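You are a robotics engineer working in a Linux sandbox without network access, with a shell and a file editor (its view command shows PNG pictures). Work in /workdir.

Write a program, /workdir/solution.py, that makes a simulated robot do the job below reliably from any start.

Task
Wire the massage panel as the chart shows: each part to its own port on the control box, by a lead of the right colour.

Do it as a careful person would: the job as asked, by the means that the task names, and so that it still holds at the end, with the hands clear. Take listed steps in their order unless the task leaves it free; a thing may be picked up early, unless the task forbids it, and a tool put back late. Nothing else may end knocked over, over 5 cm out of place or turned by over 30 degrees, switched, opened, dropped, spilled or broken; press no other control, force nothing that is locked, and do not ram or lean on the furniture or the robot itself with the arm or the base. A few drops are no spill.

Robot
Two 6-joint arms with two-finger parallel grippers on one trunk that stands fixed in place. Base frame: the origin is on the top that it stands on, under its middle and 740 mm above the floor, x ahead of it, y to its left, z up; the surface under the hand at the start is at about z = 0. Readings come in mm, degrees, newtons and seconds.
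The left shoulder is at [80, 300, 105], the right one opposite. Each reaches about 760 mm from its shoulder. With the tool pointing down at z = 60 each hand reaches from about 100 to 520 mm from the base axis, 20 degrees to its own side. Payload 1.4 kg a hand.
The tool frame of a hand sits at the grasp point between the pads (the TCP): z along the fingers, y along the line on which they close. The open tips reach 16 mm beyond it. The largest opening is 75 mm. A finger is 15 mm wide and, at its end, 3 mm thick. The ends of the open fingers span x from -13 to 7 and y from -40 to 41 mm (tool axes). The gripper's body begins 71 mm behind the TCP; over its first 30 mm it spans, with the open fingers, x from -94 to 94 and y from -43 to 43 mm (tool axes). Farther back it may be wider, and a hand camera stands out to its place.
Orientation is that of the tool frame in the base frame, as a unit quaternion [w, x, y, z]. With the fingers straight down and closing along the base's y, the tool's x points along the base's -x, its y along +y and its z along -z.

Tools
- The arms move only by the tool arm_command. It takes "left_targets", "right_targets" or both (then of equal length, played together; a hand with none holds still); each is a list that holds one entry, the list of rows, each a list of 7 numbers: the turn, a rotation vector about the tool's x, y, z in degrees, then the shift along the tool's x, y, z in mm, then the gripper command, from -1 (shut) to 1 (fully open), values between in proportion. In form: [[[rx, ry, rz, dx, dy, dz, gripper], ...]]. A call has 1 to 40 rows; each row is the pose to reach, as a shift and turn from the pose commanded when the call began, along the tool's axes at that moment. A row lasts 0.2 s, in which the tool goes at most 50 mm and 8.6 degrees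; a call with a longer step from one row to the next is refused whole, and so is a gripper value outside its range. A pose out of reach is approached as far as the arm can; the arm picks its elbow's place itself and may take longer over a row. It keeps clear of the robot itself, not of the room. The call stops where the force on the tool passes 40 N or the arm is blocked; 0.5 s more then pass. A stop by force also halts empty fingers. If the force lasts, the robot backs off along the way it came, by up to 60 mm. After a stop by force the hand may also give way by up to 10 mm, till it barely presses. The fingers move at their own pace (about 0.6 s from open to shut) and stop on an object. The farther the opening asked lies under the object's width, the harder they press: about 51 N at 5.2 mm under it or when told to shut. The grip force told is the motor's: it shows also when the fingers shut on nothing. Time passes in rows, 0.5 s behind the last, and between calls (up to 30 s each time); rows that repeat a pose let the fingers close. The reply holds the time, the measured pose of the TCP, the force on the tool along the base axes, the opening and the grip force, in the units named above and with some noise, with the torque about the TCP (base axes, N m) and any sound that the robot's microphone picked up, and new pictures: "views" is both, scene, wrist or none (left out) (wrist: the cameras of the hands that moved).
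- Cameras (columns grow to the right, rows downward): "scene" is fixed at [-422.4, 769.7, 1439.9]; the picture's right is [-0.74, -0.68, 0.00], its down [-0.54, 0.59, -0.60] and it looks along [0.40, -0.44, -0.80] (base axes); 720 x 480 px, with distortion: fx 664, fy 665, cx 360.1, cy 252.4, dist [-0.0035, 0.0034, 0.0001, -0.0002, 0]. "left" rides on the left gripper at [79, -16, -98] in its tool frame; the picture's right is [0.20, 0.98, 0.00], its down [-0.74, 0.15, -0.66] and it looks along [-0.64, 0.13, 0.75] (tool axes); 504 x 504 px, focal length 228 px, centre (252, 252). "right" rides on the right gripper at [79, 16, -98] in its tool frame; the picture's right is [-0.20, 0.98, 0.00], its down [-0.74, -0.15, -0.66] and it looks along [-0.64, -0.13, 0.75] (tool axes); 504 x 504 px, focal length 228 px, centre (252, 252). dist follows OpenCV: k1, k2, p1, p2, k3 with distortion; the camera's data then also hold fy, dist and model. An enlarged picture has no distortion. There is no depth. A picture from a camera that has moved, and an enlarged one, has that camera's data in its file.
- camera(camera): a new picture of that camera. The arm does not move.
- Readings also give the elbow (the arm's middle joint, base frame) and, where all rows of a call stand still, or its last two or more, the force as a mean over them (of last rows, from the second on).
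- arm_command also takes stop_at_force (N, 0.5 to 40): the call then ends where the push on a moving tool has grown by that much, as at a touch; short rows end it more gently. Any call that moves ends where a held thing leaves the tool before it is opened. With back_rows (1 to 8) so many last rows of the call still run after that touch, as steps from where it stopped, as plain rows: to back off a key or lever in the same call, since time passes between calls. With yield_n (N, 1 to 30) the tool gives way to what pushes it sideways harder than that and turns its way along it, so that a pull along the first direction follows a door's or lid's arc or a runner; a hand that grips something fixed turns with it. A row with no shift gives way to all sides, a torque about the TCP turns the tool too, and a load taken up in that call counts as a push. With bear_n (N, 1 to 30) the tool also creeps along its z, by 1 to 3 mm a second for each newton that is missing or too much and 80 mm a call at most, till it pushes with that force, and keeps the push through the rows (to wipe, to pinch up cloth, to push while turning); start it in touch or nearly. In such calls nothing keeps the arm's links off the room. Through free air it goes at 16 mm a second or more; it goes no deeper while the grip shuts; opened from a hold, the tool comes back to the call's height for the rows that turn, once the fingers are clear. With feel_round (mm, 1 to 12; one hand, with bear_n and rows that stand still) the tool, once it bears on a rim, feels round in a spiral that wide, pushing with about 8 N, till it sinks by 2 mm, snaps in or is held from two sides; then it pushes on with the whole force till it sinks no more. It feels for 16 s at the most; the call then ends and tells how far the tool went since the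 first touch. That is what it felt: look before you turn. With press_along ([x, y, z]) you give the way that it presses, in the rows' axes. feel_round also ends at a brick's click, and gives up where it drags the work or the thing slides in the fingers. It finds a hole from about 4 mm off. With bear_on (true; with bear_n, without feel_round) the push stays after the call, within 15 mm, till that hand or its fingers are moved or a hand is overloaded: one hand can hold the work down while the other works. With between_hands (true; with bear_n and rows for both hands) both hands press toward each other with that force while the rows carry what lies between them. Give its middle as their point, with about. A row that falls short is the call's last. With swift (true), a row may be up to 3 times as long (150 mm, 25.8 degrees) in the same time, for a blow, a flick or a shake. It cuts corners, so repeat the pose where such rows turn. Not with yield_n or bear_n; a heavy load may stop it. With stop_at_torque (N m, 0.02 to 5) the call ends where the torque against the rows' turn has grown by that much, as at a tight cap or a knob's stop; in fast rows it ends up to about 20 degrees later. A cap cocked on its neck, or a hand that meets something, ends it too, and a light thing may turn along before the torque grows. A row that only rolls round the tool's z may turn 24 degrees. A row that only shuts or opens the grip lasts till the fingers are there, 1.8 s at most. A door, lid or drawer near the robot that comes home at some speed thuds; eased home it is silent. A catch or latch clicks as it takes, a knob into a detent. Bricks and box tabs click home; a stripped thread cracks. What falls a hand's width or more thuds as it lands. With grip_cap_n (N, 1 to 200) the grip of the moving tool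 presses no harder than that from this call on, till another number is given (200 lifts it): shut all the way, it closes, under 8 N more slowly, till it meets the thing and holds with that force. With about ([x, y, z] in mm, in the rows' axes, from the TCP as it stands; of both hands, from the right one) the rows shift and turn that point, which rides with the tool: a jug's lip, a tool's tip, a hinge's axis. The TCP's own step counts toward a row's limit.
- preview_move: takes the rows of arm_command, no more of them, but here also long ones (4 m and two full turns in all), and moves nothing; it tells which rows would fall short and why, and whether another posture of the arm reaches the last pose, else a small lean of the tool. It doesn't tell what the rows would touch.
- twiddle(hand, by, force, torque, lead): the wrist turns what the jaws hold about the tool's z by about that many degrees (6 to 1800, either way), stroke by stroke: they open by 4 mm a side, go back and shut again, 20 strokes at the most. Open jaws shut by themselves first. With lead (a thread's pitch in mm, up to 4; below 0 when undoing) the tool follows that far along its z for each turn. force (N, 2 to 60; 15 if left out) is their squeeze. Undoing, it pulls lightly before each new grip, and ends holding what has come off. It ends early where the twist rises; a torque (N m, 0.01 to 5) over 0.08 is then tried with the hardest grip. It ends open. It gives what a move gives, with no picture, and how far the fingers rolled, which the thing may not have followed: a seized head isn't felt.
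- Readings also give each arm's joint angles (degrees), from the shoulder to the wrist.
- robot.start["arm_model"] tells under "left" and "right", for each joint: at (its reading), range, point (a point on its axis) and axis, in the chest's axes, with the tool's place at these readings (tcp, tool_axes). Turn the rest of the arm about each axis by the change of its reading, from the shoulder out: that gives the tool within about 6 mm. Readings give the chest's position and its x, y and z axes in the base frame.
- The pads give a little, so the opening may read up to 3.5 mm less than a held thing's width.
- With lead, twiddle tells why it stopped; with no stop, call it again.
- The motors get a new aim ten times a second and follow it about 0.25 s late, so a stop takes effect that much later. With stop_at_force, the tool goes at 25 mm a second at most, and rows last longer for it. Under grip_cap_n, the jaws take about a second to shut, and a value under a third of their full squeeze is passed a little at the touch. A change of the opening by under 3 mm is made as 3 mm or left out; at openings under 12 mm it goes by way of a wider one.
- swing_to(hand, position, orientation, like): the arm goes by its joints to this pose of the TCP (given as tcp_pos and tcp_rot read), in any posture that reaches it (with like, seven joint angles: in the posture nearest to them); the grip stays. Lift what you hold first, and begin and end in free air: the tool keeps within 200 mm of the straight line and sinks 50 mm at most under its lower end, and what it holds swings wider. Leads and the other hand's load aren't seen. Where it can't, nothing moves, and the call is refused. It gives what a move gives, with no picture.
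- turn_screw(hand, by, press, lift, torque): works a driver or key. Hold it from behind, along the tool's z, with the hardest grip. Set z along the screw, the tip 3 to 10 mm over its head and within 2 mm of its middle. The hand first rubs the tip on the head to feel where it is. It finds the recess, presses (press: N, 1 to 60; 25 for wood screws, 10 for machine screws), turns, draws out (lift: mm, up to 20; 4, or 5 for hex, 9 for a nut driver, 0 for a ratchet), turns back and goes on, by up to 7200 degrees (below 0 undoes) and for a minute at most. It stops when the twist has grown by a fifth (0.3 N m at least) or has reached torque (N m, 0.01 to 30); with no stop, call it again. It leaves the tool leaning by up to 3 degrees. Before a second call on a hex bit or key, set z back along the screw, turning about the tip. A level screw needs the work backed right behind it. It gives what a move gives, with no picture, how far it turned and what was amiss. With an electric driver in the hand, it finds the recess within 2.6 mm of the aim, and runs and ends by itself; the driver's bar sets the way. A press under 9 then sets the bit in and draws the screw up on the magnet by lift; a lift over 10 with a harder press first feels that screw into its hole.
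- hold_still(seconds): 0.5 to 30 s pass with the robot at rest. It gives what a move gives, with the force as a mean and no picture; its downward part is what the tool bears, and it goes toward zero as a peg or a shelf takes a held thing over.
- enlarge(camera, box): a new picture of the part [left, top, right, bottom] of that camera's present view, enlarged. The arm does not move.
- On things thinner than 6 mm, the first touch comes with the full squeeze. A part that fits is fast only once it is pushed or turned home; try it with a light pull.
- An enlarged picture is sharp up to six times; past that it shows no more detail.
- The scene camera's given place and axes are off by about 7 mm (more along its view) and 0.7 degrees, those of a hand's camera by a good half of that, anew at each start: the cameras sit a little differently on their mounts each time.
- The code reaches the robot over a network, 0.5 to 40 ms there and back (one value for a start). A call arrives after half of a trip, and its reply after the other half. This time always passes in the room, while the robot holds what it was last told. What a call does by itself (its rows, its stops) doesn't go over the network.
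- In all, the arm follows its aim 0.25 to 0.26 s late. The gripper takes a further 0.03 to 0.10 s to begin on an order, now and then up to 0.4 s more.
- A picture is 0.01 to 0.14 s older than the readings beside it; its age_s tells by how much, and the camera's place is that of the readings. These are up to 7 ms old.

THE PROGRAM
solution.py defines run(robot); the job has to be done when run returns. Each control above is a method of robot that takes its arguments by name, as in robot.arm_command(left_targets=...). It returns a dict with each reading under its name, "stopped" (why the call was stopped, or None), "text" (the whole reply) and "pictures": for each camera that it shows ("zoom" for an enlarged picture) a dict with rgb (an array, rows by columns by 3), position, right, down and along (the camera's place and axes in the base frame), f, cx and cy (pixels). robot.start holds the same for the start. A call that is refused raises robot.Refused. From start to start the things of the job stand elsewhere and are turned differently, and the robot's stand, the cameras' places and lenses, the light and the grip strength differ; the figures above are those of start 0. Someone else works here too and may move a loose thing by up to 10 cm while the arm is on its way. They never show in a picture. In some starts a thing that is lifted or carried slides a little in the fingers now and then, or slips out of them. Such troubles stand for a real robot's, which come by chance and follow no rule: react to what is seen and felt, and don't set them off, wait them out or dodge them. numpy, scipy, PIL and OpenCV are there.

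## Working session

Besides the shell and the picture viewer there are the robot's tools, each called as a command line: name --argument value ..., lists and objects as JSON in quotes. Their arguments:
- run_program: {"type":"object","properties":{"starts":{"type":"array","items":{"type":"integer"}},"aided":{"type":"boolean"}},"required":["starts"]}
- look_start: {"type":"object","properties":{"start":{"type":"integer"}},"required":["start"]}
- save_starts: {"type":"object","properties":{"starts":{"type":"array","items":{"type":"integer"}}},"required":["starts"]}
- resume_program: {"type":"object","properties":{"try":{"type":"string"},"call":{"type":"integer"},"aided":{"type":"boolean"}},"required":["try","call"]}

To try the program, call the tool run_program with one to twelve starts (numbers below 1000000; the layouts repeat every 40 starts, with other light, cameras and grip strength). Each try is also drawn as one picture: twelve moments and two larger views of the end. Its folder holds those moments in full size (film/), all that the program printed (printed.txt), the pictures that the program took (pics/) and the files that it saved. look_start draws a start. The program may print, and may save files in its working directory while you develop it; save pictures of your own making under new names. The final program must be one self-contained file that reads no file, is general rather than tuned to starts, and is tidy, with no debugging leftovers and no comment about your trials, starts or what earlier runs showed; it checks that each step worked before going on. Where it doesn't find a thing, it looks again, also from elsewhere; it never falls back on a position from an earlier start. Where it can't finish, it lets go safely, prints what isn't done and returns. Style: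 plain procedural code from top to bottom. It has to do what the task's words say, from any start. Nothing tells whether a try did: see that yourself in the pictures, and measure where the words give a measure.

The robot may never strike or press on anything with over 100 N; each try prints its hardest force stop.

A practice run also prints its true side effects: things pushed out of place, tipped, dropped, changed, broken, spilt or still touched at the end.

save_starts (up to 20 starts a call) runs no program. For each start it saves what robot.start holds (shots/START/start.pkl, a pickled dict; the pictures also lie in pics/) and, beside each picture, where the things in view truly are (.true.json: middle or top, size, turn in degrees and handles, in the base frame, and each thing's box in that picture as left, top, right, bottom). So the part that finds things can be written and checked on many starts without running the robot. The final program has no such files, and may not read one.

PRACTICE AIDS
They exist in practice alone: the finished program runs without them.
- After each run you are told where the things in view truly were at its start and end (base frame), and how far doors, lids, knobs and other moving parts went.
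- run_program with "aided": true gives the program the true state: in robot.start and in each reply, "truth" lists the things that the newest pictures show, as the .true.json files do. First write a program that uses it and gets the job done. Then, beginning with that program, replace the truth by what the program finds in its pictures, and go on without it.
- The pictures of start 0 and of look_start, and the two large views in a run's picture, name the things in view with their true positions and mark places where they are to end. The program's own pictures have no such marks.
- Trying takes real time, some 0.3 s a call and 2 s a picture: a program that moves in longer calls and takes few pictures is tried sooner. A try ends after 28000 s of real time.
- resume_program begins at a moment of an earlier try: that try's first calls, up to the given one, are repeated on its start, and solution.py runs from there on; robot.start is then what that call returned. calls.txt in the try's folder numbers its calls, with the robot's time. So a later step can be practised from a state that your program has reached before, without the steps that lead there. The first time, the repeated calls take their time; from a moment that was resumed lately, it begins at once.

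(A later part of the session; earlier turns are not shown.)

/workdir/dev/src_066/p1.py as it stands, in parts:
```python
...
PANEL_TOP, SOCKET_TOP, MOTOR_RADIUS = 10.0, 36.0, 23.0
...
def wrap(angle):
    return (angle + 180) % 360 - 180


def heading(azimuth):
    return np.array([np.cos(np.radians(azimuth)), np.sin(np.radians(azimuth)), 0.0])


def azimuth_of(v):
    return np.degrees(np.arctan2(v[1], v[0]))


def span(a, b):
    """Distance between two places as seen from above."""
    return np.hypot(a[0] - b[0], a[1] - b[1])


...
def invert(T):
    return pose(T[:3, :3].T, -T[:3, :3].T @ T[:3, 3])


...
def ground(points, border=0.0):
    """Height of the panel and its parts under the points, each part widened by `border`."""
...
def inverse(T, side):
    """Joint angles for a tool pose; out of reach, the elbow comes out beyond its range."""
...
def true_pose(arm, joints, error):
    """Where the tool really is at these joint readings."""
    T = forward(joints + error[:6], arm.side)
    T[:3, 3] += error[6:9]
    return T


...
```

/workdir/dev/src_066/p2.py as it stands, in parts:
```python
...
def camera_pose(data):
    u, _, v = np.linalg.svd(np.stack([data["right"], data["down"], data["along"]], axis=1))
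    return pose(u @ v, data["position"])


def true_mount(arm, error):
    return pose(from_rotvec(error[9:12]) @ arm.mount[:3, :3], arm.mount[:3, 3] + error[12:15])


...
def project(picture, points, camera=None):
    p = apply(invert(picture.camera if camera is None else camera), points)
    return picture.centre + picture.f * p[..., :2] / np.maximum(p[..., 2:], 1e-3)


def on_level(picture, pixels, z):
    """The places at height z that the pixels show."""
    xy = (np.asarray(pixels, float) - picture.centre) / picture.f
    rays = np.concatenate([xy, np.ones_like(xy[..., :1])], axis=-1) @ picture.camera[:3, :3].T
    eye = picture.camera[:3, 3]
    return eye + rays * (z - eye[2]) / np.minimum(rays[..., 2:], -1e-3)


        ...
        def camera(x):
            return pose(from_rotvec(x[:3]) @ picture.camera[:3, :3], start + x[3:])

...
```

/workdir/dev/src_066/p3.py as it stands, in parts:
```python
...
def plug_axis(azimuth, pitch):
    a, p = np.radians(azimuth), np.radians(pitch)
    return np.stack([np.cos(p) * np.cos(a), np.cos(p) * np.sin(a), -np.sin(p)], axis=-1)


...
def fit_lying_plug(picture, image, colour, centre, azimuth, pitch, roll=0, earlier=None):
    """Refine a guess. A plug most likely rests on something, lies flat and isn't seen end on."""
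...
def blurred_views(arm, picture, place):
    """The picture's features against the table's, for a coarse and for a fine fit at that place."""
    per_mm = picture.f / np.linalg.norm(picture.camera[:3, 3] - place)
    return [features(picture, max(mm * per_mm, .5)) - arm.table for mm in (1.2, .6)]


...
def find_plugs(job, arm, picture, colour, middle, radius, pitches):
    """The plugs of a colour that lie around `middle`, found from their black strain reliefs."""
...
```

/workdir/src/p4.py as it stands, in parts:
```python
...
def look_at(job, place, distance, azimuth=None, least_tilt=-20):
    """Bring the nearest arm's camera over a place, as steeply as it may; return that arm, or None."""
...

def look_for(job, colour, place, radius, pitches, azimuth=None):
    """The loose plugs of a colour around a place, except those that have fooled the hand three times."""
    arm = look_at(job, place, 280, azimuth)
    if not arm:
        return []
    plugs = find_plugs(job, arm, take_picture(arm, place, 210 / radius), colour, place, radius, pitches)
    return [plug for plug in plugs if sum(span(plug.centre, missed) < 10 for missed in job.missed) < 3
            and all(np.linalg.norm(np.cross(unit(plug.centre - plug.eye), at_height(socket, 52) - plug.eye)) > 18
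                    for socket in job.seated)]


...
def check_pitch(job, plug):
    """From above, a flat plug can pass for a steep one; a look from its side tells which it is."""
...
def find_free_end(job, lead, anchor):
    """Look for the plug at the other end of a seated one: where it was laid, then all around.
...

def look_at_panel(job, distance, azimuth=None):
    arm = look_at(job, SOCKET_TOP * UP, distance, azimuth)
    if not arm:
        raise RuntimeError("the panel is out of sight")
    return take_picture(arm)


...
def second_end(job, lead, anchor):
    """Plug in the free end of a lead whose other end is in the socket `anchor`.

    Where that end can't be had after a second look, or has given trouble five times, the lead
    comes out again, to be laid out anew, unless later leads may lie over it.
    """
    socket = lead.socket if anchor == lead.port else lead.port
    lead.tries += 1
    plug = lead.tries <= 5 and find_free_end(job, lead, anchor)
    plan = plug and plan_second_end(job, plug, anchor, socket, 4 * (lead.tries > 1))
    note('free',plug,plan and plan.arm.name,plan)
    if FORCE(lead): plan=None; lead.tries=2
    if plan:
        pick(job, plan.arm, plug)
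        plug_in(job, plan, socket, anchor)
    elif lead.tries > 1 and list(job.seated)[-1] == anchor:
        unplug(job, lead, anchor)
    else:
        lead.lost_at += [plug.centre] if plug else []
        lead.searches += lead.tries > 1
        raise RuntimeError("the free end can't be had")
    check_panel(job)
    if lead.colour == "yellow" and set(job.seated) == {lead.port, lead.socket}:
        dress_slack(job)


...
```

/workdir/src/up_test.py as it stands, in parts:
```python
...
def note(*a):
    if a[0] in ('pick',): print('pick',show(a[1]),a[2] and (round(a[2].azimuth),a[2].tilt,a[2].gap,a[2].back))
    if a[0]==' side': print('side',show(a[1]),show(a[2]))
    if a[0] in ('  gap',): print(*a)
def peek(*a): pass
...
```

```bash
cd /workdir/src; sed -n 285,482p p4.py
```

```text
def follow_panel(job):
    """If the panel has shifted since the first look, move the frame with it. Returns a picture of it."""
    for _ in range(3):
        picture, seen = sight_panel(job)
        if job.first_seen is None:
            job.first_seen = seen
        back = job.first_seen @ invert(seen)
        note('panel',-back[:2,3],-azimuth_of(back[:3,0]))
        if np.linalg.norm(apply(back, MOTORS) - MOTORS, axis=1).max() < 2.5:
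            break
        job.room = back @ job.room
        for arm in job.arms:
            arm.error[6:9] += apply(back, base_of(arm)) - base_of(arm)
            arm.error[0] += azimuth_of(back[:3, 0])
    return picture


def slack_over_ports(job):
    """True if the yellow lead shows over the right half of the far row of ports, or behind it."""
    picture = look_at_panel(job, 300, 180)
    x, y = np.mgrid[5:100, -70:-5]
    tints = sample(picture, features(picture, .5) - job.busy.table, np.stack([x, y, 0 * x + SOCKET_TOP], axis=-1))
    yellow = (tints[..., 1:] > .45 * np.array(TINTS["yellow"])).all(axis=-1)
    note('slack',yellow.sum())
    return yellow.sum() > 40


def check_panel(job):
    """Follow the panel, and forget the seated plugs whose sockets show empty from two sides."""
    def showing_empty(sockets, picture):
        holes = find_holes(picture, (0, 0), (280, 360))
        return [socket for socket in sockets if any(span(socket, hole) < 7 for hole in holes)]

    suspects = showing_empty(job.seated, follow_panel(job))
    if suspects:
        note('suspects',suspects)
        for socket in showing_empty(suspects, look_at_panel(job, 350)):
            del job.seated[socket]


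# ---------------------------------------------------------------- handling a plug

def approach(job, arm, sighted, reverse=False):
    """Look at a plug from close by and bring the open fingers just over it. Returns it with its grip."""
    def best_grip():
        return plan_pick(job, arm, plug, reverse) or plan_pick(job, arm, plug, reverse, slack=4)

    take_turn(job, arm)
    job.missed.append(sighted.centre)
    plug, height = sighted, SAFE_HEIGHT
    grip = best_grip()
    for _ in range(3):
        travel(arm, (grip.point - 10 * heading(grip.azimuth) + 40 * UP, grip.azimuth, grip.tilt), height)
        before, plug, height = plug, find_again(arm, take_picture(arm, plug.centre, 2.5), sighted), 0
        grip = best_grip()
        note('pick',plug,grip)
        if plug.fit < GOOD_FIT or not grip:
            raise RuntimeError("the plug can't be taken where it was seen")
        if span(before.centre, plug.centre) < 8 and abs(wrap(before.azimuth - plug.azimuth)) < 15:
            break
    if abs(reading(arm, "finger_gap") - grip.gap) > 3:
        set_gap(arm, grip.gap)
    glide(arm, (grip.point + 25 * UP, grip.azimuth, grip.tilt))
    settle(arm, hand_pose(grip.point + 13 * UP, grip.azimuth, grip.tilt))
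    if span(stance(arm)[0], grip.point) > 12:
        raise RuntimeError("the hand can't get over the plug")
    return plug, grip


def lower_around(arm, grip):
    """Lower the fingers around a plug as far as what lies under them lets them; return where they are to shut.

    If one comes down on a neighbouring plug, they try again closer to the sides of this one.
    """
    for attempt, aside in enumerate((0, 0, 2, -2)):
        point = grip.point + aside * heading(grip.azimuth + 90)
        if attempt:
            rise(arm, max(point[2] + 14 - stance(arm)[0][2], 4), 5)
            set_gap(arm, NARROW_GAP)
            settle(arm, hand_pose(point + 13 * UP, grip.azimuth, grip.tilt))
        move(arm, hand_pose(point - 2.5 * UP, grip.azimuth, grip.tilt), step=3, stop_at_force=26)
        note('  probe',stance(arm)[0]-point,reading(arm,'wrist_force'))
        if stance(arm)[0][2] < point[2] + 3.3 or (reading(arm, "wrist_force")[2] < 15 and not arm.reply["stopped"]):
            break
        note('  BLOCKED')
    return at_height(point, stance(arm)[0][2] + 1.2)


def close_on(arm, plug, grip):
    """Take hold of the plug that lies under the open fingers.

    Gripped corner to corner, it is taken again with the hand rolled as far as the arm allows, so that it turns flat.
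    """
    def rolled(way):
        turns = [from_rotvec(way * angle * plug_axis(grip.azimuth, plug.pitch)) @ level[:3, :3]
                 for angle in (22, 15, 10)]
        poses = [pose(R, grip.point + 2 * UP - R @ PAD) for R in turns]
        return [T for T in poses if reach(arm, T) > 0][:1]

    grip.point = lower_around(arm, grip)
    level = hand_pose(grip.point, grip.azimuth, grip.tilt)
    move(arm, level)
    squeeze(arm)
    note('  gap',reading(arm,'finger_gap'),reading(arm,'finger_force'))
    for T in sorted(rolled(1) + rolled(-1), key=lambda T: -finger_room(T, 30, floor_under(plug))):
        if reading(arm, "finger_gap") > 13.5:
            set_gap(arm, 24)
            move(arm, T, step=3)
            squeeze(arm)
            note('  rolled gap','%.1f'%T[2,1],reading(arm,'finger_gap'),reading(arm,'finger_force'),stance(arm)[0][2])
    if not holding(arm):
        raise RuntimeError("the fingers missed the plug")


def pick(job, arm, sighted):
    """Take a plug by its body, once more if the fingers have only its rear, and lift it a little."""
    plug, grip = approach(job, arm, sighted)
    close_on(arm, plug, grip)
    arm.held = held_plug(plug.colour, 90 - plug.pitch + grip.tilt, grip.back)
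    seen = see_held_plug(arm, arm.held.angle)
    if seen.fit > 1.35 and seen.ahead > 11:
        note('  REGRIP')
        arm.held = None
        set_gap(arm, NARROW_GAP + 3)
        grip.point = grip.point + (seen.ahead - 5) * plug_axis(grip.azimuth, 90 - seen.angle + grip.tilt)
        move(arm, hand_pose(at_height(grip.point, stance(arm)[0][2] + 3), grip.azimuth, grip.tilt), step=3)
        close_on(arm, plug, grip)
        arm.held = held_plug(plug.colour, seen.angle, 5)
    glide(arm, (grip.point + 40 * UP - 15 * heading(grip.azimuth), grip.azimuth, grip.tilt), step=15)
    measure_plug(arm)
    job.missed.pop()


def draw_out(job, plugs):
    """Drag a lead on by its far plug, if it is among these, as its near one lies too close to an arm."""
    pairs = [(plug, nearest_arm(job, plug.centre)) for plug in plugs]
    for plug, arm in sorted(pairs, key=lambda pair: -span(pair[0].centre, base_of(pair[1])) - 100 * pair[0].fit):
        drag = plan_drag(job, arm, plug)
        if drag:
            note('DRAW OUT',plug,drag)
            way, tilt = drag
            plug, grip = approach(job, arm, plug, reverse=True)
            close_on(arm, plug, grip)
            glide(arm, *((at_height(grip.point + share * way, height), grip.azimuth, tilt)
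                         for share, height in ((.1, grip.point[2] + 15), (1, 22), (1, 11))), step=8)
            let_go(arm)
            job.missed.pop()
            return True
    return False


def carry(arm, goal, landing):
    """Lift a whole lead, land its far end, and draw it out from there to `goal`.

    The lead goes round the panel's front where there is room, and else high over it.
    """
    here, azimuth, _ = stance(arm)
    above = landing + 65 * heading(goal[1])
    crossing = here[1] * above[1] < 0
    route = [(at_height((here[0], np.sign(here[1]) * max(abs(here[1]), 200)), CARRY_HEIGHT), azimuth, 15)]
    if abs(here[1]) < 100 or (crossing and faces_panel(arm)):
        route = [(at_height(here, CARRY_HEIGHT), azimuth, 15), (at_height(here, CROSSING_HEIGHT), goal[1], 15),
                 (at_height(landing, CROSSING_HEIGHT), goal[1], 15)]
    elif crossing:
        route += [(at_height((-200, 170 * np.sign(y)), CARRY_HEIGHT), goal[1], 15) for y in (here[1], above[1])]
    glide(arm, (here + 40 * UP, azimuth, 15), *route, (at_height(above, CARRY_HEIGHT), goal[1], 15), step=25)
    peek(arm,above)
    arc = [(at_height(goal[0] + share * (above - goal[0]), height), *goal[1:])
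           for share, height in ((.95, 215), (.55, 200), (.25, 160), (.03, 112))]
    glide(arm, *arc, goal, step=16)
    peek(arm,above)


def swing_over(arm, goal, anchor):
    """Take a lead's free end to a stance, as high over the other leads as its length allows."""
    start, route = stance(arm), []
    for share in np.linspace(0, 1, 8):
        point, azimuth, tilt = between(arm, start, goal, share)
        dome = 50 + np.sqrt(max(205 ** 2 - span(point, anchor) ** 2, 0))
        height = min(dome, SAFE_HEIGHT, point[2] + 1.2 * span(start[0], goal[0]))
        route.append((at_height(point, max(point[2], height)), azimuth, tilt))
    glide(arm, *route, goal, step=22)


def before_wall(arm, plan, height, shift=0):
    """The stance in which the held plug's pin points at the wall, `height` above its top."""
    point, azimuth, tilt = plan.wall
    tilt = max(tilt, min(arm.held.angle - 60, 30))
    return stance_for(point + shift - 11 * heading(azimuth) + height * UP, azimuth, tilt, arm.held.tip)


def stand_upright(arm, plan):
    """Push the pin against a motor's side under a light grip, rising as the plug swings round,
    till it sits so that it is upright at the planned tilt of the hand.

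    `plan.beyond` keeps how much farther off than it looks that wall has turned out to be.
```

```bash
cd /workdir/src; sed -n 1,200p p3.py; sed -n 1,75p p1.py
```

```text
# ---------------------------------------------------------------- seeing plugs

# A plug's place is the middle of its body (24 mm long, 12 mm square); its axis points to the pin.
BODY_HALF, RELIEF_END = 12.0, -20.0
PINS = {"grey": (10, 2.75), "red": (10, 2.75), "yellow": (10, 2.75), "blue": (14, 1.75)}
# Body colours against the table's, as log ratios: red to blue, green to the other two.
TINTS = {"grey": (-.1, -.02), "red": (1.05, -.48), "yellow": (1.3, .48), "blue": (-1, -.08)}
GOOD_FIT = .55


def nose(colour):
    """From the middle of a plug's body to the end of its pin."""
    return BODY_HALF + PINS[colour][0]


def plug_axis(azimuth, pitch):
    a, p = np.radians(azimuth), np.radians(pitch)
    return np.stack([np.cos(p) * np.cos(a), np.cos(p) * np.sin(a), -np.sin(p)], axis=-1)


def plug_outline(colour):
    """Points on a plug's outline. Each row: along the axis, across it, in depth, outward along
    the picture of the axis, whether it is on the body's side, the outward normal, and a weight,
    which is below zero where there must be no edge."""
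    tip, pin = nose(colour), PINS[colour][1]
    rows = [(tip, u * pin, .6 * pin, 0, 0, 0, 1, 1.5) for u in (-.3, 0, .3)]
    rows += [(-10, u, -4, -2, 0, 0, -1, 1) for u in (-4, -2, 0, 2, 4)]
    rows += [(RELIEF_END, u, -2.3, 0, 0, 0, -1, 1) for u in (-1, 0, 1)]
    for side in (-1, 1):
        rows += [(s, 0, 0, 0, side, side, 0, 1) for s in np.linspace(-9, 9, 7)]
        rows += [(s, side * pin, 0, 0, 0, side, 0, 1) for s in np.linspace(15.5, tip - 2.5, 4)]
        rows += [(s, side * (5.25 + s / 7.3), 0, 0, 0, side, 0, .7) for s in (-15.5, -17, -18.5)]
        rows += [(s, side * 1.75, 0, 0, 0, side, 0, .5) for s in (-22, -25)]
        rows += [(10, side * u, 4, 2, 0, 0, 1, 1.5) for u in (3.6, 4.3)]
        rows += [(10, 0, 4, k, side, side, 0, -1.5) for k in (4, 6)]
    return np.array(rows, float).T


def plug_scores(picture, image, colour, centres, axes, slack, rolls=0):
    """How well each guess at a plug fits the picture: edges along its outline, and its colours."""
    def normed(v):
        return v / (np.linalg.norm(v, axis=-1, keepdims=True) + 1e-9)

    def dot(a, b):
        return (a * b).sum(axis=-1, keepdims=True)

    def look(points):
        return sample(picture, image, points)

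    def place(*terms):
        return sum(np.atleast_2d(amount)[..., None] * way[:, None] for amount, way in terms)

    sight = normed(centres - picture.camera[:3, 3])
    across = normed(np.cross(axes, sight))
    along = np.cross(sight, across)
    deep = np.cross(across, axes)
    deep *= np.where(dot(deep, along) < 0, -1, 1)
    skew = np.arccos(abs(dot(normed(np.cross(UP, axes)), across)).clip(0, 1)) + np.radians(rolls)
    half_width = 2 + 4 * (abs(np.cos(skew)) + abs(np.sin(skew)))
    s, u, t, k, on_side, out_u, out_k, weight = plug_outline(colour)
    from_behind = (dot(sight, axes) > 0) & (out_k < 0) & (abs(u) < 3)
    t = np.where(from_behind, np.where(s == RELIEF_END, 1.75, 3.4), t)
    edge = centres[:, None] + place((s, axes), (u + on_side * half_width, across), (t, deep), (k, along))

    def contrast(step):
        return np.linalg.norm((look(edge + step) - look(edge - step)) * [1, 2.5, 2.5], axis=-1)

    sharp = (contrast(slack * place((out_u, across), (out_k, along)))
             - .6 * contrast(slack * place((out_k, across), (out_u, along)))).clip(0)
    sharp /= sharp + .2
    groups = (on_side < 0, on_side > 0, s >= 10, (s < 0) & (on_side == 0))
    weakest = np.min([sharp[:, group & (weight > 0)].mean(axis=1) for group in groups], axis=0)

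    body = look(centres[:, None] + place((np.repeat([-8, -4, 0, 4, 8], 2), axes), ([-2.5, 2.5] * 5, across)))
    relief = look(centres[:, None] + place(([-16.5, -18], axes), ([-1, -1], deep)))
    tint = np.array(TINTS[colour])
    off_colour = np.linalg.norm(body[..., 1:] - tint, axis=-1) / (.07 + .45 * np.linalg.norm(tint))
    pin = look(centres[:, None] + place(([16, 17.5, 19], axes)))
    over_relief = [np.clip(part[..., 0].mean(axis=1) - relief[..., 0].mean(axis=1), -.6, .7)
                   for part in (body, pin)]
    return (.7 * sharp @ weight / weight.sum() + .4 * weakest + .15 * sum(over_relief)
            - .3 * (np.linalg.norm(pin[:, 1:, 1:], axis=-1) - .15).clip(0, .6).mean(axis=1)
            - .25 * np.minimum(off_colour ** 2, 2).mean(axis=1) - .4 * body[..., 0].std(axis=1))


def resting_height(centres, azimuth, pitch, roll):
    """Height of the body's middle when a plug rests there, on its body, heel or pin, with the pin pitched down."""
    p, r, axes = np.radians(pitch), np.radians(roll), plug_axis(azimuth, pitch)
    belly = 6 * (abs(np.cos(r)) + abs(np.sin(r))) * np.cos(p)
    return np.max([ground(centres) + belly + 9 * abs(np.sin(p)),
                   ground(centres - 9 * axes) + belly - 9 * np.sin(p),
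                   ground(centres + 20 * axes) + 21 * np.sin(p) + 2.5 * np.cos(p)], axis=0)


def discord(earlier, centres, axes):
    """How badly guesses at a plug agree with an earlier sight of it, which tells little of depth."""
    ray, axis = unit(earlier.centre - earlier.eye), plug_axis(earlier.azimuth, earlier.pitch)
    off = centres - earlier.centre
    return (3 * np.log1p((np.cross(off, ray) ** 2).sum(axis=1) / 3.5 ** 2) + (off @ ray / 12) ** 2
            + (axes @ unit(np.cross(ray, axis)) / .06) ** 2 + ((axes - axis) ** 2).sum(axis=1) / .4 ** 2)


def fit_lying_plug(picture, image, colour, centre, azimuth, pitch, roll=0, earlier=None):
    """Refine a guess. A plug most likely rests on something, lies flat and isn't seen end on."""
    eye = picture.camera[:3, 3]
    sight = (centre - eye) / (eye - centre)[2]

    def placed(x):
        return centre + x[:, :3] * [1, 1, 0] - x[:, 2:3] * sight, plug_axis(x[:, 3], x[:, 4])

    def score(x):
        centres, axes = placed(x)
        afloat = centres[:, 2] - resting_height(centres, x[:, 3], x[:, 4], roll)
        doubt = (np.log1p((afloat / 2) ** 2) + (np.minimum(afloat, 0) / 5) ** 2 + roll / 45
                 + 2 - 2 * np.exp(-(x[:, 4] / (8 + roll / 6)) ** 2) + 40 * (abs(axes @ unit(sight)) - .65).clip(0)
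                 + (discord(earlier, centres, axes) if earlier else ((x[:, 4] - pitch) / 15) ** 2))
        return plug_scores(picture, image, colour, centres, axes, .9, roll) - .015 * doubt

    x, fit = climb(score, [0, 0, 0, azimuth, pitch], [1.2, 1.2, 5 if earlier else 2.4, 5, 6])
    return SimpleNamespace(colour=colour, centre=placed(x[None])[0][0], azimuth=x[3] % 360,
                           pitch=x[4], roll=roll, fit=fit, eye=eye)


def blurred_views(arm, picture, place):
    """The picture's features against the table's, for a coarse and for a fine fit at that place."""
    per_mm = picture.f / np.linalg.norm(picture.camera[:3, 3] - place)
    return [features(picture, max(mm * per_mm, .5)) - arm.table for mm in (1.2, .6)]


def find_again(arm, picture, earlier):
    """The best fit of a plug close to where an earlier picture showed it, on a face or on an edge."""
    coarse, fine = blurred_views(arm, picture, earlier.centre)
    shifts = np.arange(-15, 16, 1.5)
    centres = earlier.centre + np.array([(x, y, 0) for x in shifts for y in shifts])
    plugs = []
    for pitch in (0, 12, 25, 40, 55):
        guesses = []
        for azimuth in earlier.azimuth + np.arange(-32, 33, 8):
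            axes = np.tile(plug_axis(azimuth, pitch), (len(centres), 1))
            doubt = discord(earlier, earlier.centre[None], axes[:1])[0]
            scores = plug_scores(picture, coarse, earlier.colour, centres, axes, 1.6) - .005 * doubt
            guesses.append((scores.max(), centres[scores.argmax()], azimuth))
        _, centre, azimuth = max(guesses, key=lambda guess: guess[0])
        for roll in (0, 45):
            height = resting_height(centre[None], azimuth, pitch, roll)[0]
            guess = on_level(picture, project(picture, centre), height)
            plugs.append(fit_lying_plug(picture, fine, earlier.colour, guess, azimuth, pitch, roll, earlier))
    return max(plugs, key=lambda plug: plug.fit)


def behind_hand(arm, picture, points):
    """Which of the points are hidden by the fingers or lie outside the picture."""
    hidden = np.zeros(picture.rgb.shape[:2], np.uint8)
    half = reading(arm, "finger_gap") / 2
    for side in (-1, 1):
        finger = [(x, side * (half + y), z) for x, y, z in (
            (7, 0, 16), (7, 3, 16), (-8, 0, 16), (-8, 3, 16), (7, 30, -45), (7, 0, -70),
            (7, 30, -70), (-97, 0, -48), (-97, 30, -48))]
        corners = project(picture, apply(picture.tool, finger)).astype(np.int32)
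        cv2.fillConvexPoly(hidden, cv2.convexHull(corners), 1)
    pixels = project(picture, points).astype(np.float32).clip(-9, 9999).reshape(-1, 1, 2)
    return cv2.remap(hidden, pixels, None, cv2.INTER_NEAREST, borderValue=1).ravel() > 0


def find_plugs(job, arm, picture, colour, middle, radius, pitches):
    """The plugs of a colour that lie around `middle`, found from their black strain reliefs."""
    corner = at_height(np.asarray(middle[:2]) - radius, 15.0)
    view = np.log(top_view(picture, corner, (2 * radius, 2 * radius), 1).max(axis=2).clip(0) + 8)
    disc = cv2.getStructuringElement(cv2.MORPH_ELLIPSE, (13, 13))
    view = cv2.GaussianBlur(view, (0, 0), 1.3)
    spots = cv2.morphologyEx(view, cv2.MORPH_CLOSE, disc) - view
    peaks = np.argwhere((spots == cv2.dilate(spots, np.ones((7, 7)))) & (spots > .2))
    places = corner + np.pad(peaks[np.argsort(-spots[tuple(peaks.T)])], ((0, 0), (0, 1)))
    places = places[to_chart(job, places) > 2]
    if not len(places):
        return []
    places = places[~behind_hand(arm, picture, places)][:80]

    coarse, fine = blurred_views(arm, picture, middle)
    azimuths, pitch, length = (a.ravel() for a in np.meshgrid(np.arange(0, 360, 7.5), pitches, [15.5, 18]))
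    axes, guesses = plug_axis(azimuths, pitch), []
    for place in places:
        pixel = project(picture, place)
        floor = ground(on_level(picture, pixel, ground(place) + 8))
        centres = on_level(picture, pixel, floor + 6 + .55 * pitch[:, None]) + length[:, None] * axes
        scores = plug_scores(picture, coarse, colour, centres, axes, 1.6)
        best = scores.argmax()
        guesses.append((scores[best], centres[best], azimuths[best], pitch[best]))
    guesses = [guess for guess in sorted(guesses, key=lambda guess: -guess[0])[:8] if guess[0] > .25]
    plugs = sorted((fit_lying_plug(picture, fine, colour, *guess[1:]) for guess in guesses),
                   key=lambda plug: -plug.fit)
    return [plug for i, plug in enumerate(plugs)
            if plug.fit > GOOD_FIT and not behind_hand(arm, picture, plug.centre)[0]
            and all(span(plug.centre, better.centre) > 14 for better in plugs[:i])]


def held_axis(angle):
    """A held plug's axis in tool axes; `angle` runs from the fingers toward the camera."""
    a = np.radians(angle)
    return np.stack([np.sin(a), 0 * a, np.cos(a)], axis=-1)
"""Wire the massage panel: each part to its own port on the control box.

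Lengths are in mm and angles in degrees. Once the panel has been found, places are given in
its frame: the origin on the table under its middle, x away from the robot, z up. The panel
stands loose; if it shifts, the frame goes with it, and `job.room` tells where the table then is.
"""
import re
from itertools import product
from types import SimpleNamespace

import cv2
import numpy as np
from scipy.optimize import least_squares
from scipy.spatial.transform import Rotation

# The panel and its chart: lead colour, port on the box, socket on the part.
WIRING = {
    "BATT": ("yellow", (-25, 36), (-101, -40)),
    "HAND": ("blue", (-25, 0), (-101, 40)),
    "M1": ("grey", (11, 48), (80, 145)),
    "M2": ("grey", (11, 16), (80, -145)),
    "M3": ("grey", (11, -16), (-80, 145)),
    "HEAT": ("red", (-25, -36), (95, 0)),
    "M4": ("grey", (11, -48), (-80, -145)),
}
# The side of the panel (left 1, right -1) on which the search for a lead begins.
USUAL_SIDE = {"red": 1, "blue": -1}
# By the side it comes from, the turn of the second yellow plug that lets the slack fall clear of the sockets.
SLACK_TURN = {"left": -60, "right": -15}
PANEL_TOP, SOCKET_TOP, MOTOR_RADIUS = 10.0, 36.0, 23.0
SOCKETS = np.array([(*xy, SOCKET_TOP) for _, *ends in WIRING.values() for xy in ends])
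MOTORS = [np.array([x, y, SOCKET_TOP]) for x in (-80, 80) for y in (-145, 145)]
# Rounded blocks as seen from above: middle, half length and width without the rounding, radius, top.
BLOCKS = [((-6, 0), (86, 143), 40, PANEL_TOP), ((-8, 0), (44, 66), 0, SOCKET_TOP),
          *((middle, (20, 30), 0, SOCKET_TOP) for middle in ((89, 0), (-105, 40), (-105, -40))),
          *((motor[:2], (0, 0), MOTOR_RADIUS, SOCKET_TOP) for motor in MOTORS)]
CHART_FOOT, CHART_HALF_WIDTH = 150.0, 225.0

# The arms: link lengths, joint ranges, and the hand's shape in tool axes.
UPPER_ARM, FOREARM, ELBOW_BEND, WRIST_LINK = 264.0, 252.3, 13.77, 74.0
WRIST_TO_TCP = np.array([44.0, 0.0, 166.4])
# The elbow is kept well bent, as a stretched arm tells forces badly.
JOINT_LOW = np.array([-145, -88, 39, -88, -88, -118])
JOINT_HIGH = np.array([145, 118, 175, 88, 88, 118])
PAD = np.array([-2.5, 0.0, 10.5])
HAND_SHAPE = np.array([(x, side * y, z) for side in (-1, 1) for x, y, z in (
    (7, 20, -10), (-26, 20, -4), (-45, 25, -25), (-70, 30, -38), (-97, 35, -48), (7, 35, -50),
    (-94, 43, -71), (-30, 43, -71), (30, 43, -71), (86, 28, -97), (99, 28, -113),
    (86, 0, -97), (-45, 0, -25), (-70, 0, -38), (-97, 0, -60), (-85, 35, -190), (10, 35, -190))])
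# Likely size of an arm's errors: joint zeros, place of its base, turn and shift of its camera.
ERROR_SPREAD = np.array([2, .4, .6, 3, 3, 3, 15, 15, 6, .4, .4, .4, 4, 4, 4])
# Heights of the pads: over the seated plugs, over the wired leads, with a whole lead hanging,
# and with that lead over the wired ones.
LOW_HEIGHT, SAFE_HEIGHT, CARRY_HEIGHT, CROSSING_HEIGHT = 108.0, 210.0, 300.0, 400.0
OPEN_GAP, NARROW_GAP = 28.0, 19.0
# The hand's least tilt while it holds a plug upright.
LEAST_TILT = 17
# After so many seconds, no further attempt is begun.
TIME_LIMIT = 8000
UP = np.array([0.0, 0.0, 1.0])


# ---------------------------------------------------------------- geometry

def unit(v):
    return np.asarray(v, float) / np.linalg.norm(v)


def wrap(angle):
    return (angle + 180) % 360 - 180


def heading(azimuth):
    return np.array([np.cos(np.radians(azimuth)), np.sin(np.radians(azimuth)), 0.0])
```

```bash
cd /workdir/runs; ls -d 06[6-9]*; ls 067*/pics; cat 067*/printed.txt; cat ../src/sq.py
```

```text
066_start254
066_start255
066_start257
066_start258
066_start260
066_start261
066_start262
066_start264
066_start267
066_start291
066_start339
066_start343
067_start262
604_zoom.json
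604_zoom.png
606_zoom.json
606_zoom.png
608_zoom.json
608_zoom.png
611_zoom.json
611_zoom.png
621_zoom.json
621_zoom.png
623_zoom.json
623_zoom.png
625_zoom.json
625_zoom.png
busy left [array([ 67.1,  -7.2, 133.3]), array([ -94.1, -467.1,  226.6])]
(array([ 10.8, -19.1,  50.5]), -90.04308336960793, 17.094633633254787)
150 (150.2941696714742, 19.51228516497386) []
100 (99.98550078803896, 20.299141567748915) [(array([ -0.7, 192.2,  21.5]), 310, 83, 0, 0.56)]
190 (-170.30021789966344, 19.867088891706324) [(array([-88.3, 147.2,  56. ]), 3, 69, 0, 0.65)]
(array([  6.7, -19.2,  98. ]), -90.15264235694151, 17.3087378768422) 11.7 [-0.8, -0.1, -3.2]
(array([  7. , -14. , 115.4]), -89.57580885677136, 17.371188164019987) 11.5 [-1.1, 2.5, -13.9]
(array([  5.2, -20. , 146.5]), -90.06082562486327, 18.78717260263528) 11.7 [-2.0, -1.5, -2.1]
import sys,glob,cv2,numpy as np
# seq.py RUN cols size from to [step]
run=sys.argv[1]; cols,size,a,b=map(int,sys.argv[2:6]); ims=[]
for f in sorted(glob.glob(f'/workdir/runs/{run}/pics/*.png'),key=lambda f:int(f.split('/')[-1].split('_')[0])):
    n=int(f.split('/')[-1].split('_')[0])
    if a<=n<=b and 'scene' not in f:
        im=cv2.resize(cv2.imread(f),(size,size),interpolation=cv2.INTER_AREA); im=(255*(im/255)**.8).astype('u1'); cv2.putText(im,str(n),(3,14),0,.5,(0,255,255),1); ims.append(im)
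print(len(ims))
while len(ims)%cols: ims.append(0*ims[0])
cv2.imwrite('/workdir/pics/m.png',np.vstack([np.hstack(ims[i:i+cols]) for i in range(0,len(ims),cols)]))
```

```bash
cd /workdir/src; python3 sq.py 067_start262 4 440 600 630
```

```text
7
```

View /workdir/pics/m.png

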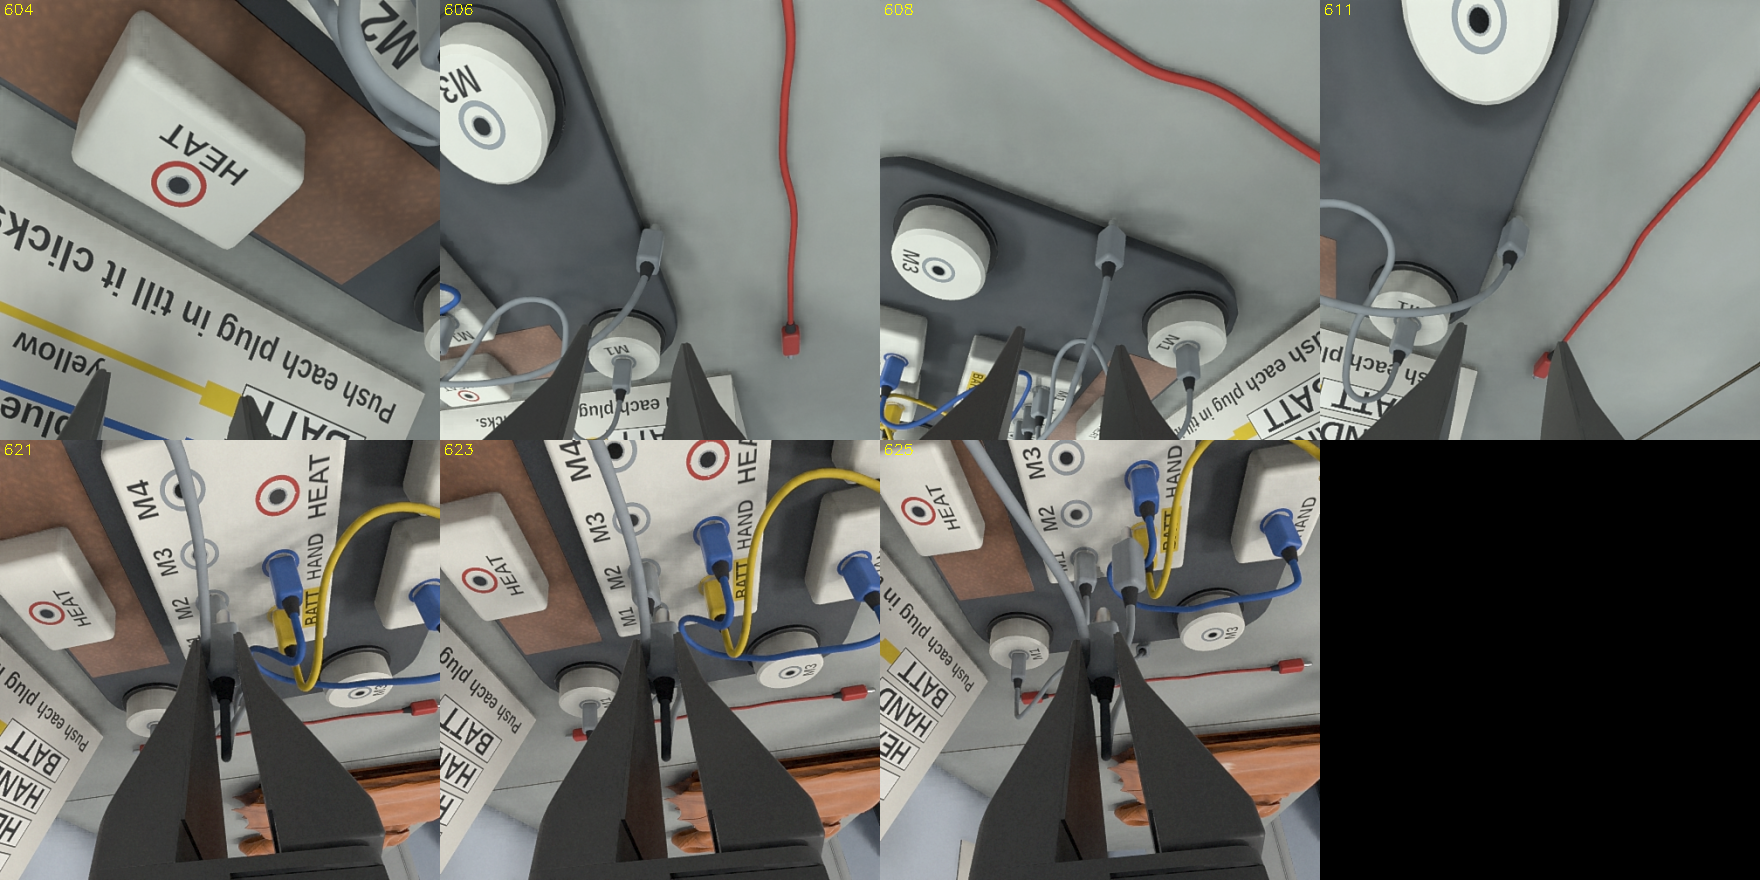

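```bash
cd /workdir/src; cat map.py; grep -n "def take_picture" -A32 p2.py p1.py; grep -l "free end can't" ../runs/0[4-6]*/printed.txt | xargs grep -c "free end can't"; cat final.py
```

```text
import sys,glob
run=sys.argv[1]; a,b=map(int,sys.argv[2:4])
ns=sorted({int(f.split('/')[-1].split('_')[0]) for f in glob.glob(f'/workdir/runs/{run}/pics/*.png')})[1:]
k=0
for l in open(f'/workdir/runs/{run}/calls.txt'):
    w=l.split(); n=None
    if w[3] in('camera','enlarge'): n=ns[k]; k+=1
    if a<=(n or ns[k-1])<=b: print(w[0],w[1],w[3],n or '')
p2.py:12:def take_picture(arm, around=None, zoom=1.0):
p2.py-13-    """A picture of the hand's camera, enlarged around a point if one is given."""
p2.py-14-    if around is None:
p2.py-15-        data = arm.robot.camera(camera=arm.name)["pictures"][arm.name]
p2.py-16-    else:
p2.py-17-        size = arm.lens["rgb"].shape[0]
p2.py-18-        x, y, z = apply(invert(tool_now(arm) @ true_mount(arm, arm.error)), around)
p2.py-19-        middle = np.array([arm.lens["cx"], arm.lens["cy"]]) + arm.lens["f"] * np.array([x, y]) / z
p2.py-20-        width = int(size / zoom)
p2.py-21-        left, top = (int(v) for v in np.clip(middle - width / 2, 0, size - width))
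p2.py-22-        box = [left, top, left + width, top + width]
p2.py-23-        data = arm.robot.enlarge(camera=arm.name, box=box)["pictures"]["zoom"]
p2.py-24-    joints = inverse(camera_pose(data) @ invert(arm.mount), arm.side)
p2.py-25-    tool = true_pose(arm, joints, arm.error)
p2.py-26-    return SimpleNamespace(rgb=np.asarray(data["rgb"], np.float32), f=data["f"], joints=joints,
p2.py-27-                           centre=np.array([data["cx"], data["cy"]]) - .5, tool=tool,
p2.py-28-                           camera=tool @ true_mount(arm, arm.error))
p2.py-29-
p2.py-30-
p2.py-31-def project(picture, points, camera=None):
p2.py-32-    p = apply(invert(picture.camera if camera is None else camera), points)
p2.py-33-    return picture.centre + picture.f * p[..., :2] / np.maximum(p[..., 2:], 1e-3)
p2.py-34-
p2.py-35-
p2.py-36-def on_level(picture, pixels, z):
p2.py-37-    """The places at height z that the pixels show."""
p2.py-38-    xy = (np.asarray(pixels, float) - picture.centre) / picture.f
p2.py-39-    rays = np.concatenate([xy, np.ones_like(xy[..., :1])], axis=-1) @ picture.camera[:3, :3].T
p2.py-40-    eye = picture.camera[:3, 3]
p2.py-41-    return eye + rays * (z - eye[2]) / np.minimum(rays[..., 2:], -1e-3)
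p2.py-42-
p2.py-43-
p2.py-44-def sample(picture, image, points):
../runs/040_start143/printed.txt:1
../runs/040_start30/printed.txt:2
../runs/040_start33/printed.txt:1
../runs/040_start34/printed.txt:1
../runs/040_start39/printed.txt:1
../runs/041_start74/printed.txt:1
../runs/047_start200/printed.txt:1
../runs/047_start202/printed.txt:1
../runs/047_start207/printed.txt:1
../runs/049_start223/printed.txt:1
../runs/054_start226/printed.txt:1
../runs/054_start259/printed.txt:1
../runs/062_start239/printed.txt:1
../runs/066_start262/printed.txt:1
import re
s=''.join(open(f'/workdir/src/p{i}.py').read() for i in (1,2,3,4))
s='\n'.join(l for l in s.split('\n') if not re.match(r'\s*(note\(|peek\(|checkpoint\(|if FORCE\()',l))
s=re.sub(r'\n+# -----','\n\n\n# -----',s).rstrip()+'\n'
open('/workdir/solution.py','w').write(s); compile(s,'solution.py','exec'); print(len(s.split('\n')),'lines; longest',max(map(len,s.split('\n'))))
```

```bash
cd /workdir/src; cat > steep.py <<'E'
import pickle,json,sys
exec(''.join(open(f'/workdir/src/p{i}.py').read() for i in (1,2,3,4)))
def note(*a): pass
np.set_printoptions(precision=1, suppress=True, linewidth=170, legacy='1.25')
show=lambda p:p and (p.centre.round(1),round(p.azimuth),round(p.pitch),p.roll,round(p.fit,2))
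arm=pickle.load(open('/workdir/dev/arm_066_start262_left.pkl','rb')); arm.reply={'left_finger_gap':28}
job=SimpleNamespace(room=np.eye(4))
def load(run,n):
    data=json.load(open(f'/workdir/runs/{run}/pics/{n}_zoom.json')); data['rgb']=cv2.imread(f'/workdir/runs/{run}/pics/{n}_zoom.png')[...,::-1]
    joints = inverse(camera_pose(data) @ invert(arm.mount), arm.side); tool = true_pose(arm, joints, arm.error)
    return SimpleNamespace(rgb=np.asarray(data["rgb"], np.float32), f=data["f"], joints=joints,centre=np.array([data["cx"], data["cy"]]) - .5, tool=tool,camera=tool @ true_mount(arm, arm.error))
def draw(pic,p,k=5,r=50):
    c=project(pic,p.centre).astype(int); im=cv2.getRectSubPix(pic.rgb[...,::-1].astype('u1'),(2*r+1,2*r+1),tuple(map(float,c))); im=cv2.resize(im,None,fx=k,fy=k,interpolation=cv2.INTER_CUBIC)
    ax=plug_axis(p.azimuth,p.pitch)
    for s in (-20,-12,0,12,22):
        q=((project(pic,p.centre+s*ax)-c+r+.5)*k).astype(int); cv2.circle(im,tuple(map(int,q)),3,(0,0,255),-1)
    return im
if __name__=='__main__':
    pics=[load('067_start262',n) for n in (606,608,611)]
    ims=[]
    for pic in pics:
        print('eye',pic.camera[:3,3])
        coarse,fine=blurred_views(arm,pic,np.array([0,192,20.]))
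        best=None
        for roll in (0,45):
            for pitch in (60,75,88):
                p=fit_lying_plug(pic,fine,'grey',np.array([-.7,192.2,21.5]),95,pitch,roll); print(show(p))
                if best is None or p.fit>best.fit: best=p
        ims.append(draw(pic,best))
    cv2.imwrite('/workdir/pics/m.png',np.hstack(ims))
E
python3 steep.py
```

```text
eye [-140.4  241.7  206.6]
(array([ -0.5, 191.6,  21.1]), 119, 76, 0, 0.5)
(array([ -0.5, 191.6,  21.1]), 119, 77, 0, 0.52)
(array([  0.1, 189.8,  22. ]), 78, 84, 0, 0.56)
(array([  0.7, 189.5,  20.9]), 101, 83, 45, 0.57)
(array([  0.7, 189.5,  20.9]), 101, 83, 45, 0.6)
(array([  0.7, 189.5,  20.9]), 101, 83, 45, 0.6)
eye [-62.3 328.3 205.6]
(array([ -0.1, 189.9,  20.9]), 82, 82, 0, 0.63)
(array([ -0.2, 189.9,  21. ]), 81, 82, 0, 0.66)
(array([ -0.2, 190. ,  21.1]), 81, 82, 0, 0.66)
(array([ -0.2, 190.1,  20.8]), 88, 81, 45, 0.61)
(array([ -0.2, 190.1,  20.9]), 87, 81, 45, 0.64)
(array([ -0.2, 190.1,  21. ]), 87, 81, 45, 0.64)
eye [-140.6  148.5  205.8]
(array([  0.4, 191.3,  20.3]), 126, 68, 0, 0.38)
(array([ -1.2, 188.8,  21.1]), 159, 80, 0, 0.5)
(array([ -0.9, 188.8,  20.8]), 159, 81, 0, 0.5)
(array([ -1.2, 189.1,  21.1]), 151, 79, 45, 0.45)
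(array([ -0.6, 189.2,  21.4]), 132, 81, 45, 0.46)
(array([ -0.5, 189.2,  21.3]), 131, 81, 45, 0.46)
```

View /workdir/pics/m.png

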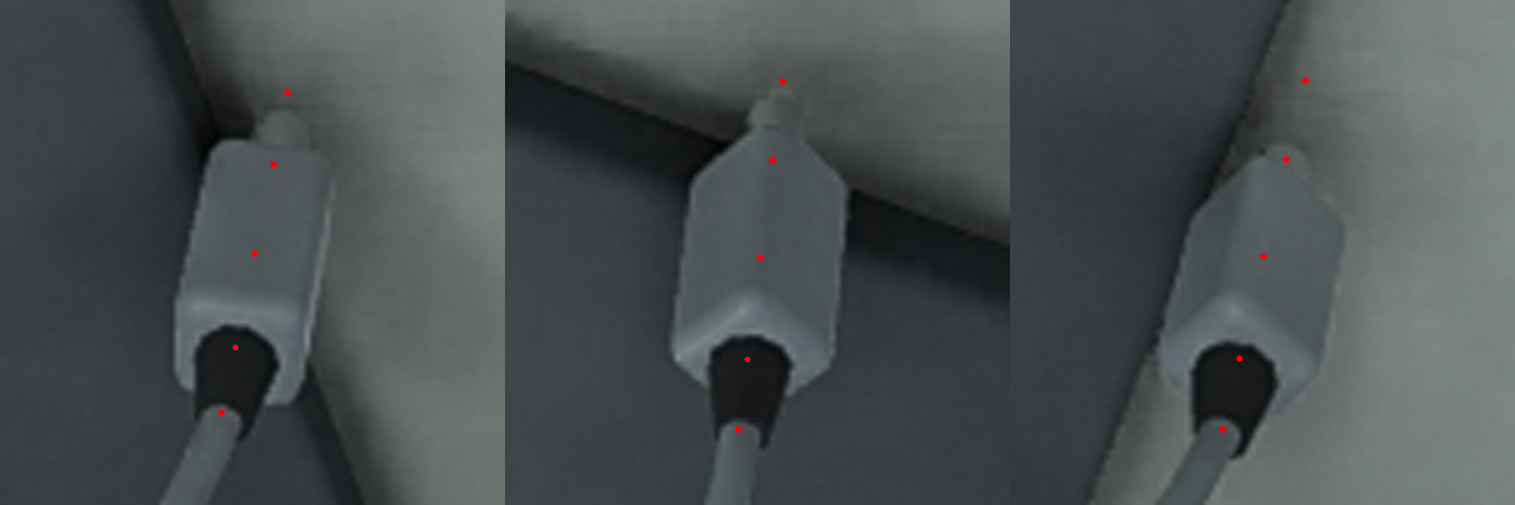

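```bash
cd /workdir/src; python3 - <<'E'
s=open('p3.py').read()
s=s.replace('''def find_again(arm, picture, earlier):
''','''def pointing(plug, azimuth):
    """A nearly upright plug has no clear azimuth of its own, so it is given this one."""
    axis = plug_axis(plug.azimuth, plug.pitch)
    if axis[2] < -.95:
        plug.azimuth, plug.pitch = azimuth, np.degrees(np.arccos(axis @ heading(azimuth)))
    return plug


def find_again(arm, picture, earlier):
''')
s=s.replace('''    for pitch in (0, 12, 25, 40, 55):
        guesses = []
''','''    for pitch in (0, 12, 25, 40, 55) + (70, 85) * bool(earlier.pitch > 60):
        guesses = []
''')
s=s.replace('''    return max(plugs, key=lambda plug: plug.fit)


def behind_hand''','''    return pointing(max(plugs, key=lambda plug: plug.fit), earlier.azimuth)


def behind_hand''')
s=s.replace('''        centres = on_level(picture, pixel, floor + 6 + .55 * pitch[:, None]) + length[:, None] * axes
''','''        centres = on_level(picture, pixel, floor + 6 + .55 * pitch[:, None].clip(0, 58)) + length[:, None] * axes
''')
open('p3.py','w').write(s)
s=open('p4.py').read()
s=s.replace('''def look_for(job, colour, place, radius, pitches, azimuth=None):
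    """The loose plugs of a colour around a place, except those that have fooled the hand three times."""
    arm = look_at(job, place, 280, azimuth)
''','''def look_for(job, colour, place, radius, pitches, azimuth=None):
    """The loose plugs of a colour around a place, except those that have fooled the hand three times.

    Steep ones are looked for from the side.
    """
    arm = look_at(job, place, 250, azimuth, 25) if min(pitches) > 60 else look_at(job, place, 280, azimuth)
''')
s=s.replace('''def look_at_panel(job''','''def find_standing_end(job, lead, anchor):
    """Look for a free end that stands on its pin, as it does where its cord lies high over other leads."""
    outward = azimuth_of(lead.spot[:2] - anchor)
    for swing in (0, 30, -30):
        for plug in look_for(job, lead.colour, lead.spot - 20 * heading(outward), 100, (65, 85), outward + swing):
            away = azimuth_of(plug.centre[:2] - anchor)
            askew = abs(wrap(pointing(plug, away).azimuth - away))
            if plug.pitch > 55 and askew < 50 and span(plug.centre, anchor) < 240 and ground(plug.centre) <= PANEL_TOP:
                return check_pitch(job, plug)
    return None


def look_at_panel(job''')
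s=s.replace('''    plug = lead.tries <= 5 and find_free_end(job, lead, anchor)
''','''    plug = lead.tries <= 5 and (find_free_end(job, lead, anchor) or find_standing_end(job, lead, anchor))
''')
open('p4.py','w').write(s)
E
python3 - <<'E'
__name__='x'
exec(open('/workdir/src/steep.py').read())
pics=[load('067_start262',n) for n in (606,608,611)]
found=[]
for pic in pics:
    ps=find_plugs(job,arm,pic,'grey',np.array([-8,180,15.]),100,(65,85)); print([show(p) for p in ps]); found+=ps
p=[p for p in found if span(p.centre,(0,190))<10][0]; pointing(p,93); print(show(p))
for pic in pics: print(show(find_again(arm,pic,p)))
E
grep -n "def viewing" -A14 p?.py; grep -n "def travel" -A22 p?.py; grep -n "def clearance" -A14 p?.py
```

```text
[]
[(array([  0. , 189.5,  20.5]), 262, 98, 0, 0.66)]
[(array([-88.1, 147.2,  55.4]), 3, 69, 0, 0.65)]
(array([  0. , 189.5,  20.5]), 93, 82, 0, 0.66)
(array([  0.6, 189.6,  21.1]), 93, 83, 45, 0.6)
(array([ -0.1, 189.9,  21. ]), 93, 82, 0, 0.66)
(array([  0.2, 189.1,  21. ]), 93, 84, 0, 0.44)
p2.py:81:def viewing(arm, target, distance, azimuth, tilt, past=(40, 0, 25)):
p2.py-82-    """The stance in which the camera sees the target beyond the tool's point `past`."""
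p2.py-83-    eye = arm.mount[:3, 3]
p2.py-84-    return stance_for(target, azimuth, tilt, eye + distance * unit(past - eye))
p2.py-85-
p2.py-86-
p2.py-87-# ---------------------------------------------------------------- panel and calibration
p2.py-88-
p2.py-89-def find_holes(picture, middle, size):
p2.py-90-    """Places of the empty sockets around `middle`: dark holes in a ring on white."""
p2.py-91-    grain, half = .5, 21
p2.py-92-    corner = at_height(np.asarray(middle[:2]) - np.asarray(size) / 2, SOCKET_TOP)
p2.py-93-    view = top_view(picture, corner, size, grain)
p2.py-94-    offsets = np.mgrid[-half:half + 1, -half:half + 1]
p2.py-95-    out = np.hypot(*offsets) * grain
p1.py:365:def travel(arm, goal, height=SAFE_HEIGHT, step=35.0):
p1.py-366-    """Go up, across and down to a stance."""
p1.py-367-    glide(arm, *[(at_height(point, max(point[2], height)), azimuth, tilt)
p1.py-368-                 for point, azimuth, tilt in (stance(arm), goal)], goal, step=step)
p1.py-369-
p1.py-370-
p1.py-371-def park(arm):
p1.py-372-    outward = 30 * arm.side + arm.error[0]
p1.py-373-    point = base_of(arm) + 270 * heading(outward) + 230 * UP
p1.py-374-    if np.linalg.norm(stance(arm)[0] - point) > 30:
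p1.py-375-        travel(arm, (point, 180 + outward, 15))
p1.py-376-
p1.py-377-
p1.py-378-def take_turn(job, arm):
p1.py-379-    """Get the other arm out of the way."""
p1.py-380-    if job.busy is not arm:
p1.py-381-        park(job.busy)
p1.py-382-        job.busy = arm
p1.py-383-
p1.py-384-
p1.py:146:def clearance(job, T):
p1.py-147-    """Room between the hand, fingertips apart, and the panel, the seated plugs and the chart."""
p1.py-148-    points = apply(T, HAND_SHAPE)
p1.py-149-    height = ground(points, 6)
p1.py-150-    for socket in job.seated:
p1.py-151-        over_plug = np.linalg.norm(points[:, :2] - socket, axis=1) < 18
p1.py-152-        height[over_plug & (HAND_SHAPE[:, 2] < -20)] = SOCKET_TOP + 28
p1.py-153-    return min((points[:, 2] - height).min(), to_chart(job, points).min())
p1.py-154-
p1.py-155-
p1.py-156-# ---------------------------------------------------------------- kinematics
p1.py-157-
p1.py-158-def forward(q, side):
p1.py-159-    swivel = turn(2, q[0])
p1.py-160-    last = swivel @ turn(1, q[1] + q[2] + q[3])
```

```bash
cd /workdir/src; sed -i "s/if a\[0\] in ('  gap',): print(\*a)/if a[0] in ('  gap','  rolled gap','TROUBLE',' fitting','  REGRIP','  probe','panel',' held'): print(*a)/" up_test.py; cat p1.py p2.py p3.py p4.py up_test.py > ../solution.py; echo "MODE='lead'" >> ../solution.py; sed -n 278,312p p3.py
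```

```text
def holding(arm):
    return 8.5 < reading(arm, "finger_gap") < 17


def see_held_plug(arm, angle, at_wall=False):
    if not holding(arm):
        raise RuntimeError("the plug is not in the fingers")
    picture = take_picture(arm, apply(tool_now(arm), PAD + 5 * held_axis(angle)), 3.6)
    held = fit_held_plug(arm, picture, arm.held.colour, angle, at_wall)
    held.tip[1] = 0 if at_wall else find_pin_offset(picture, held)
    return held


def sits_well(held):
    return -6.5 < held.ahead < 14 and -4 < held.angle < 109


def measure_plug(arm):
    """Measure how the plug sits in the fingers, lifting the hand where something hides it.

    An earlier measurement stands unless a good view tells otherwise.
    """
    likely, arm.held.fit = arm.held.angle, min(arm.held.fit, 1.75)
    for lift in (0, 15, 15):
        if lift:
            rise(arm, lift, 10)
        arm.held = max(arm.held, see_held_plug(arm, likely), key=lambda held: held.fit)
        if arm.held.fit > 1.85 and sits_well(arm.held):
            break
    if arm.held.fit < 1.4:
        raise RuntimeError("the plug is not to be seen in the fingers")
    if not sits_well(arm.held):
        raise RuntimeError("the plug sits badly in the fingers")
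```

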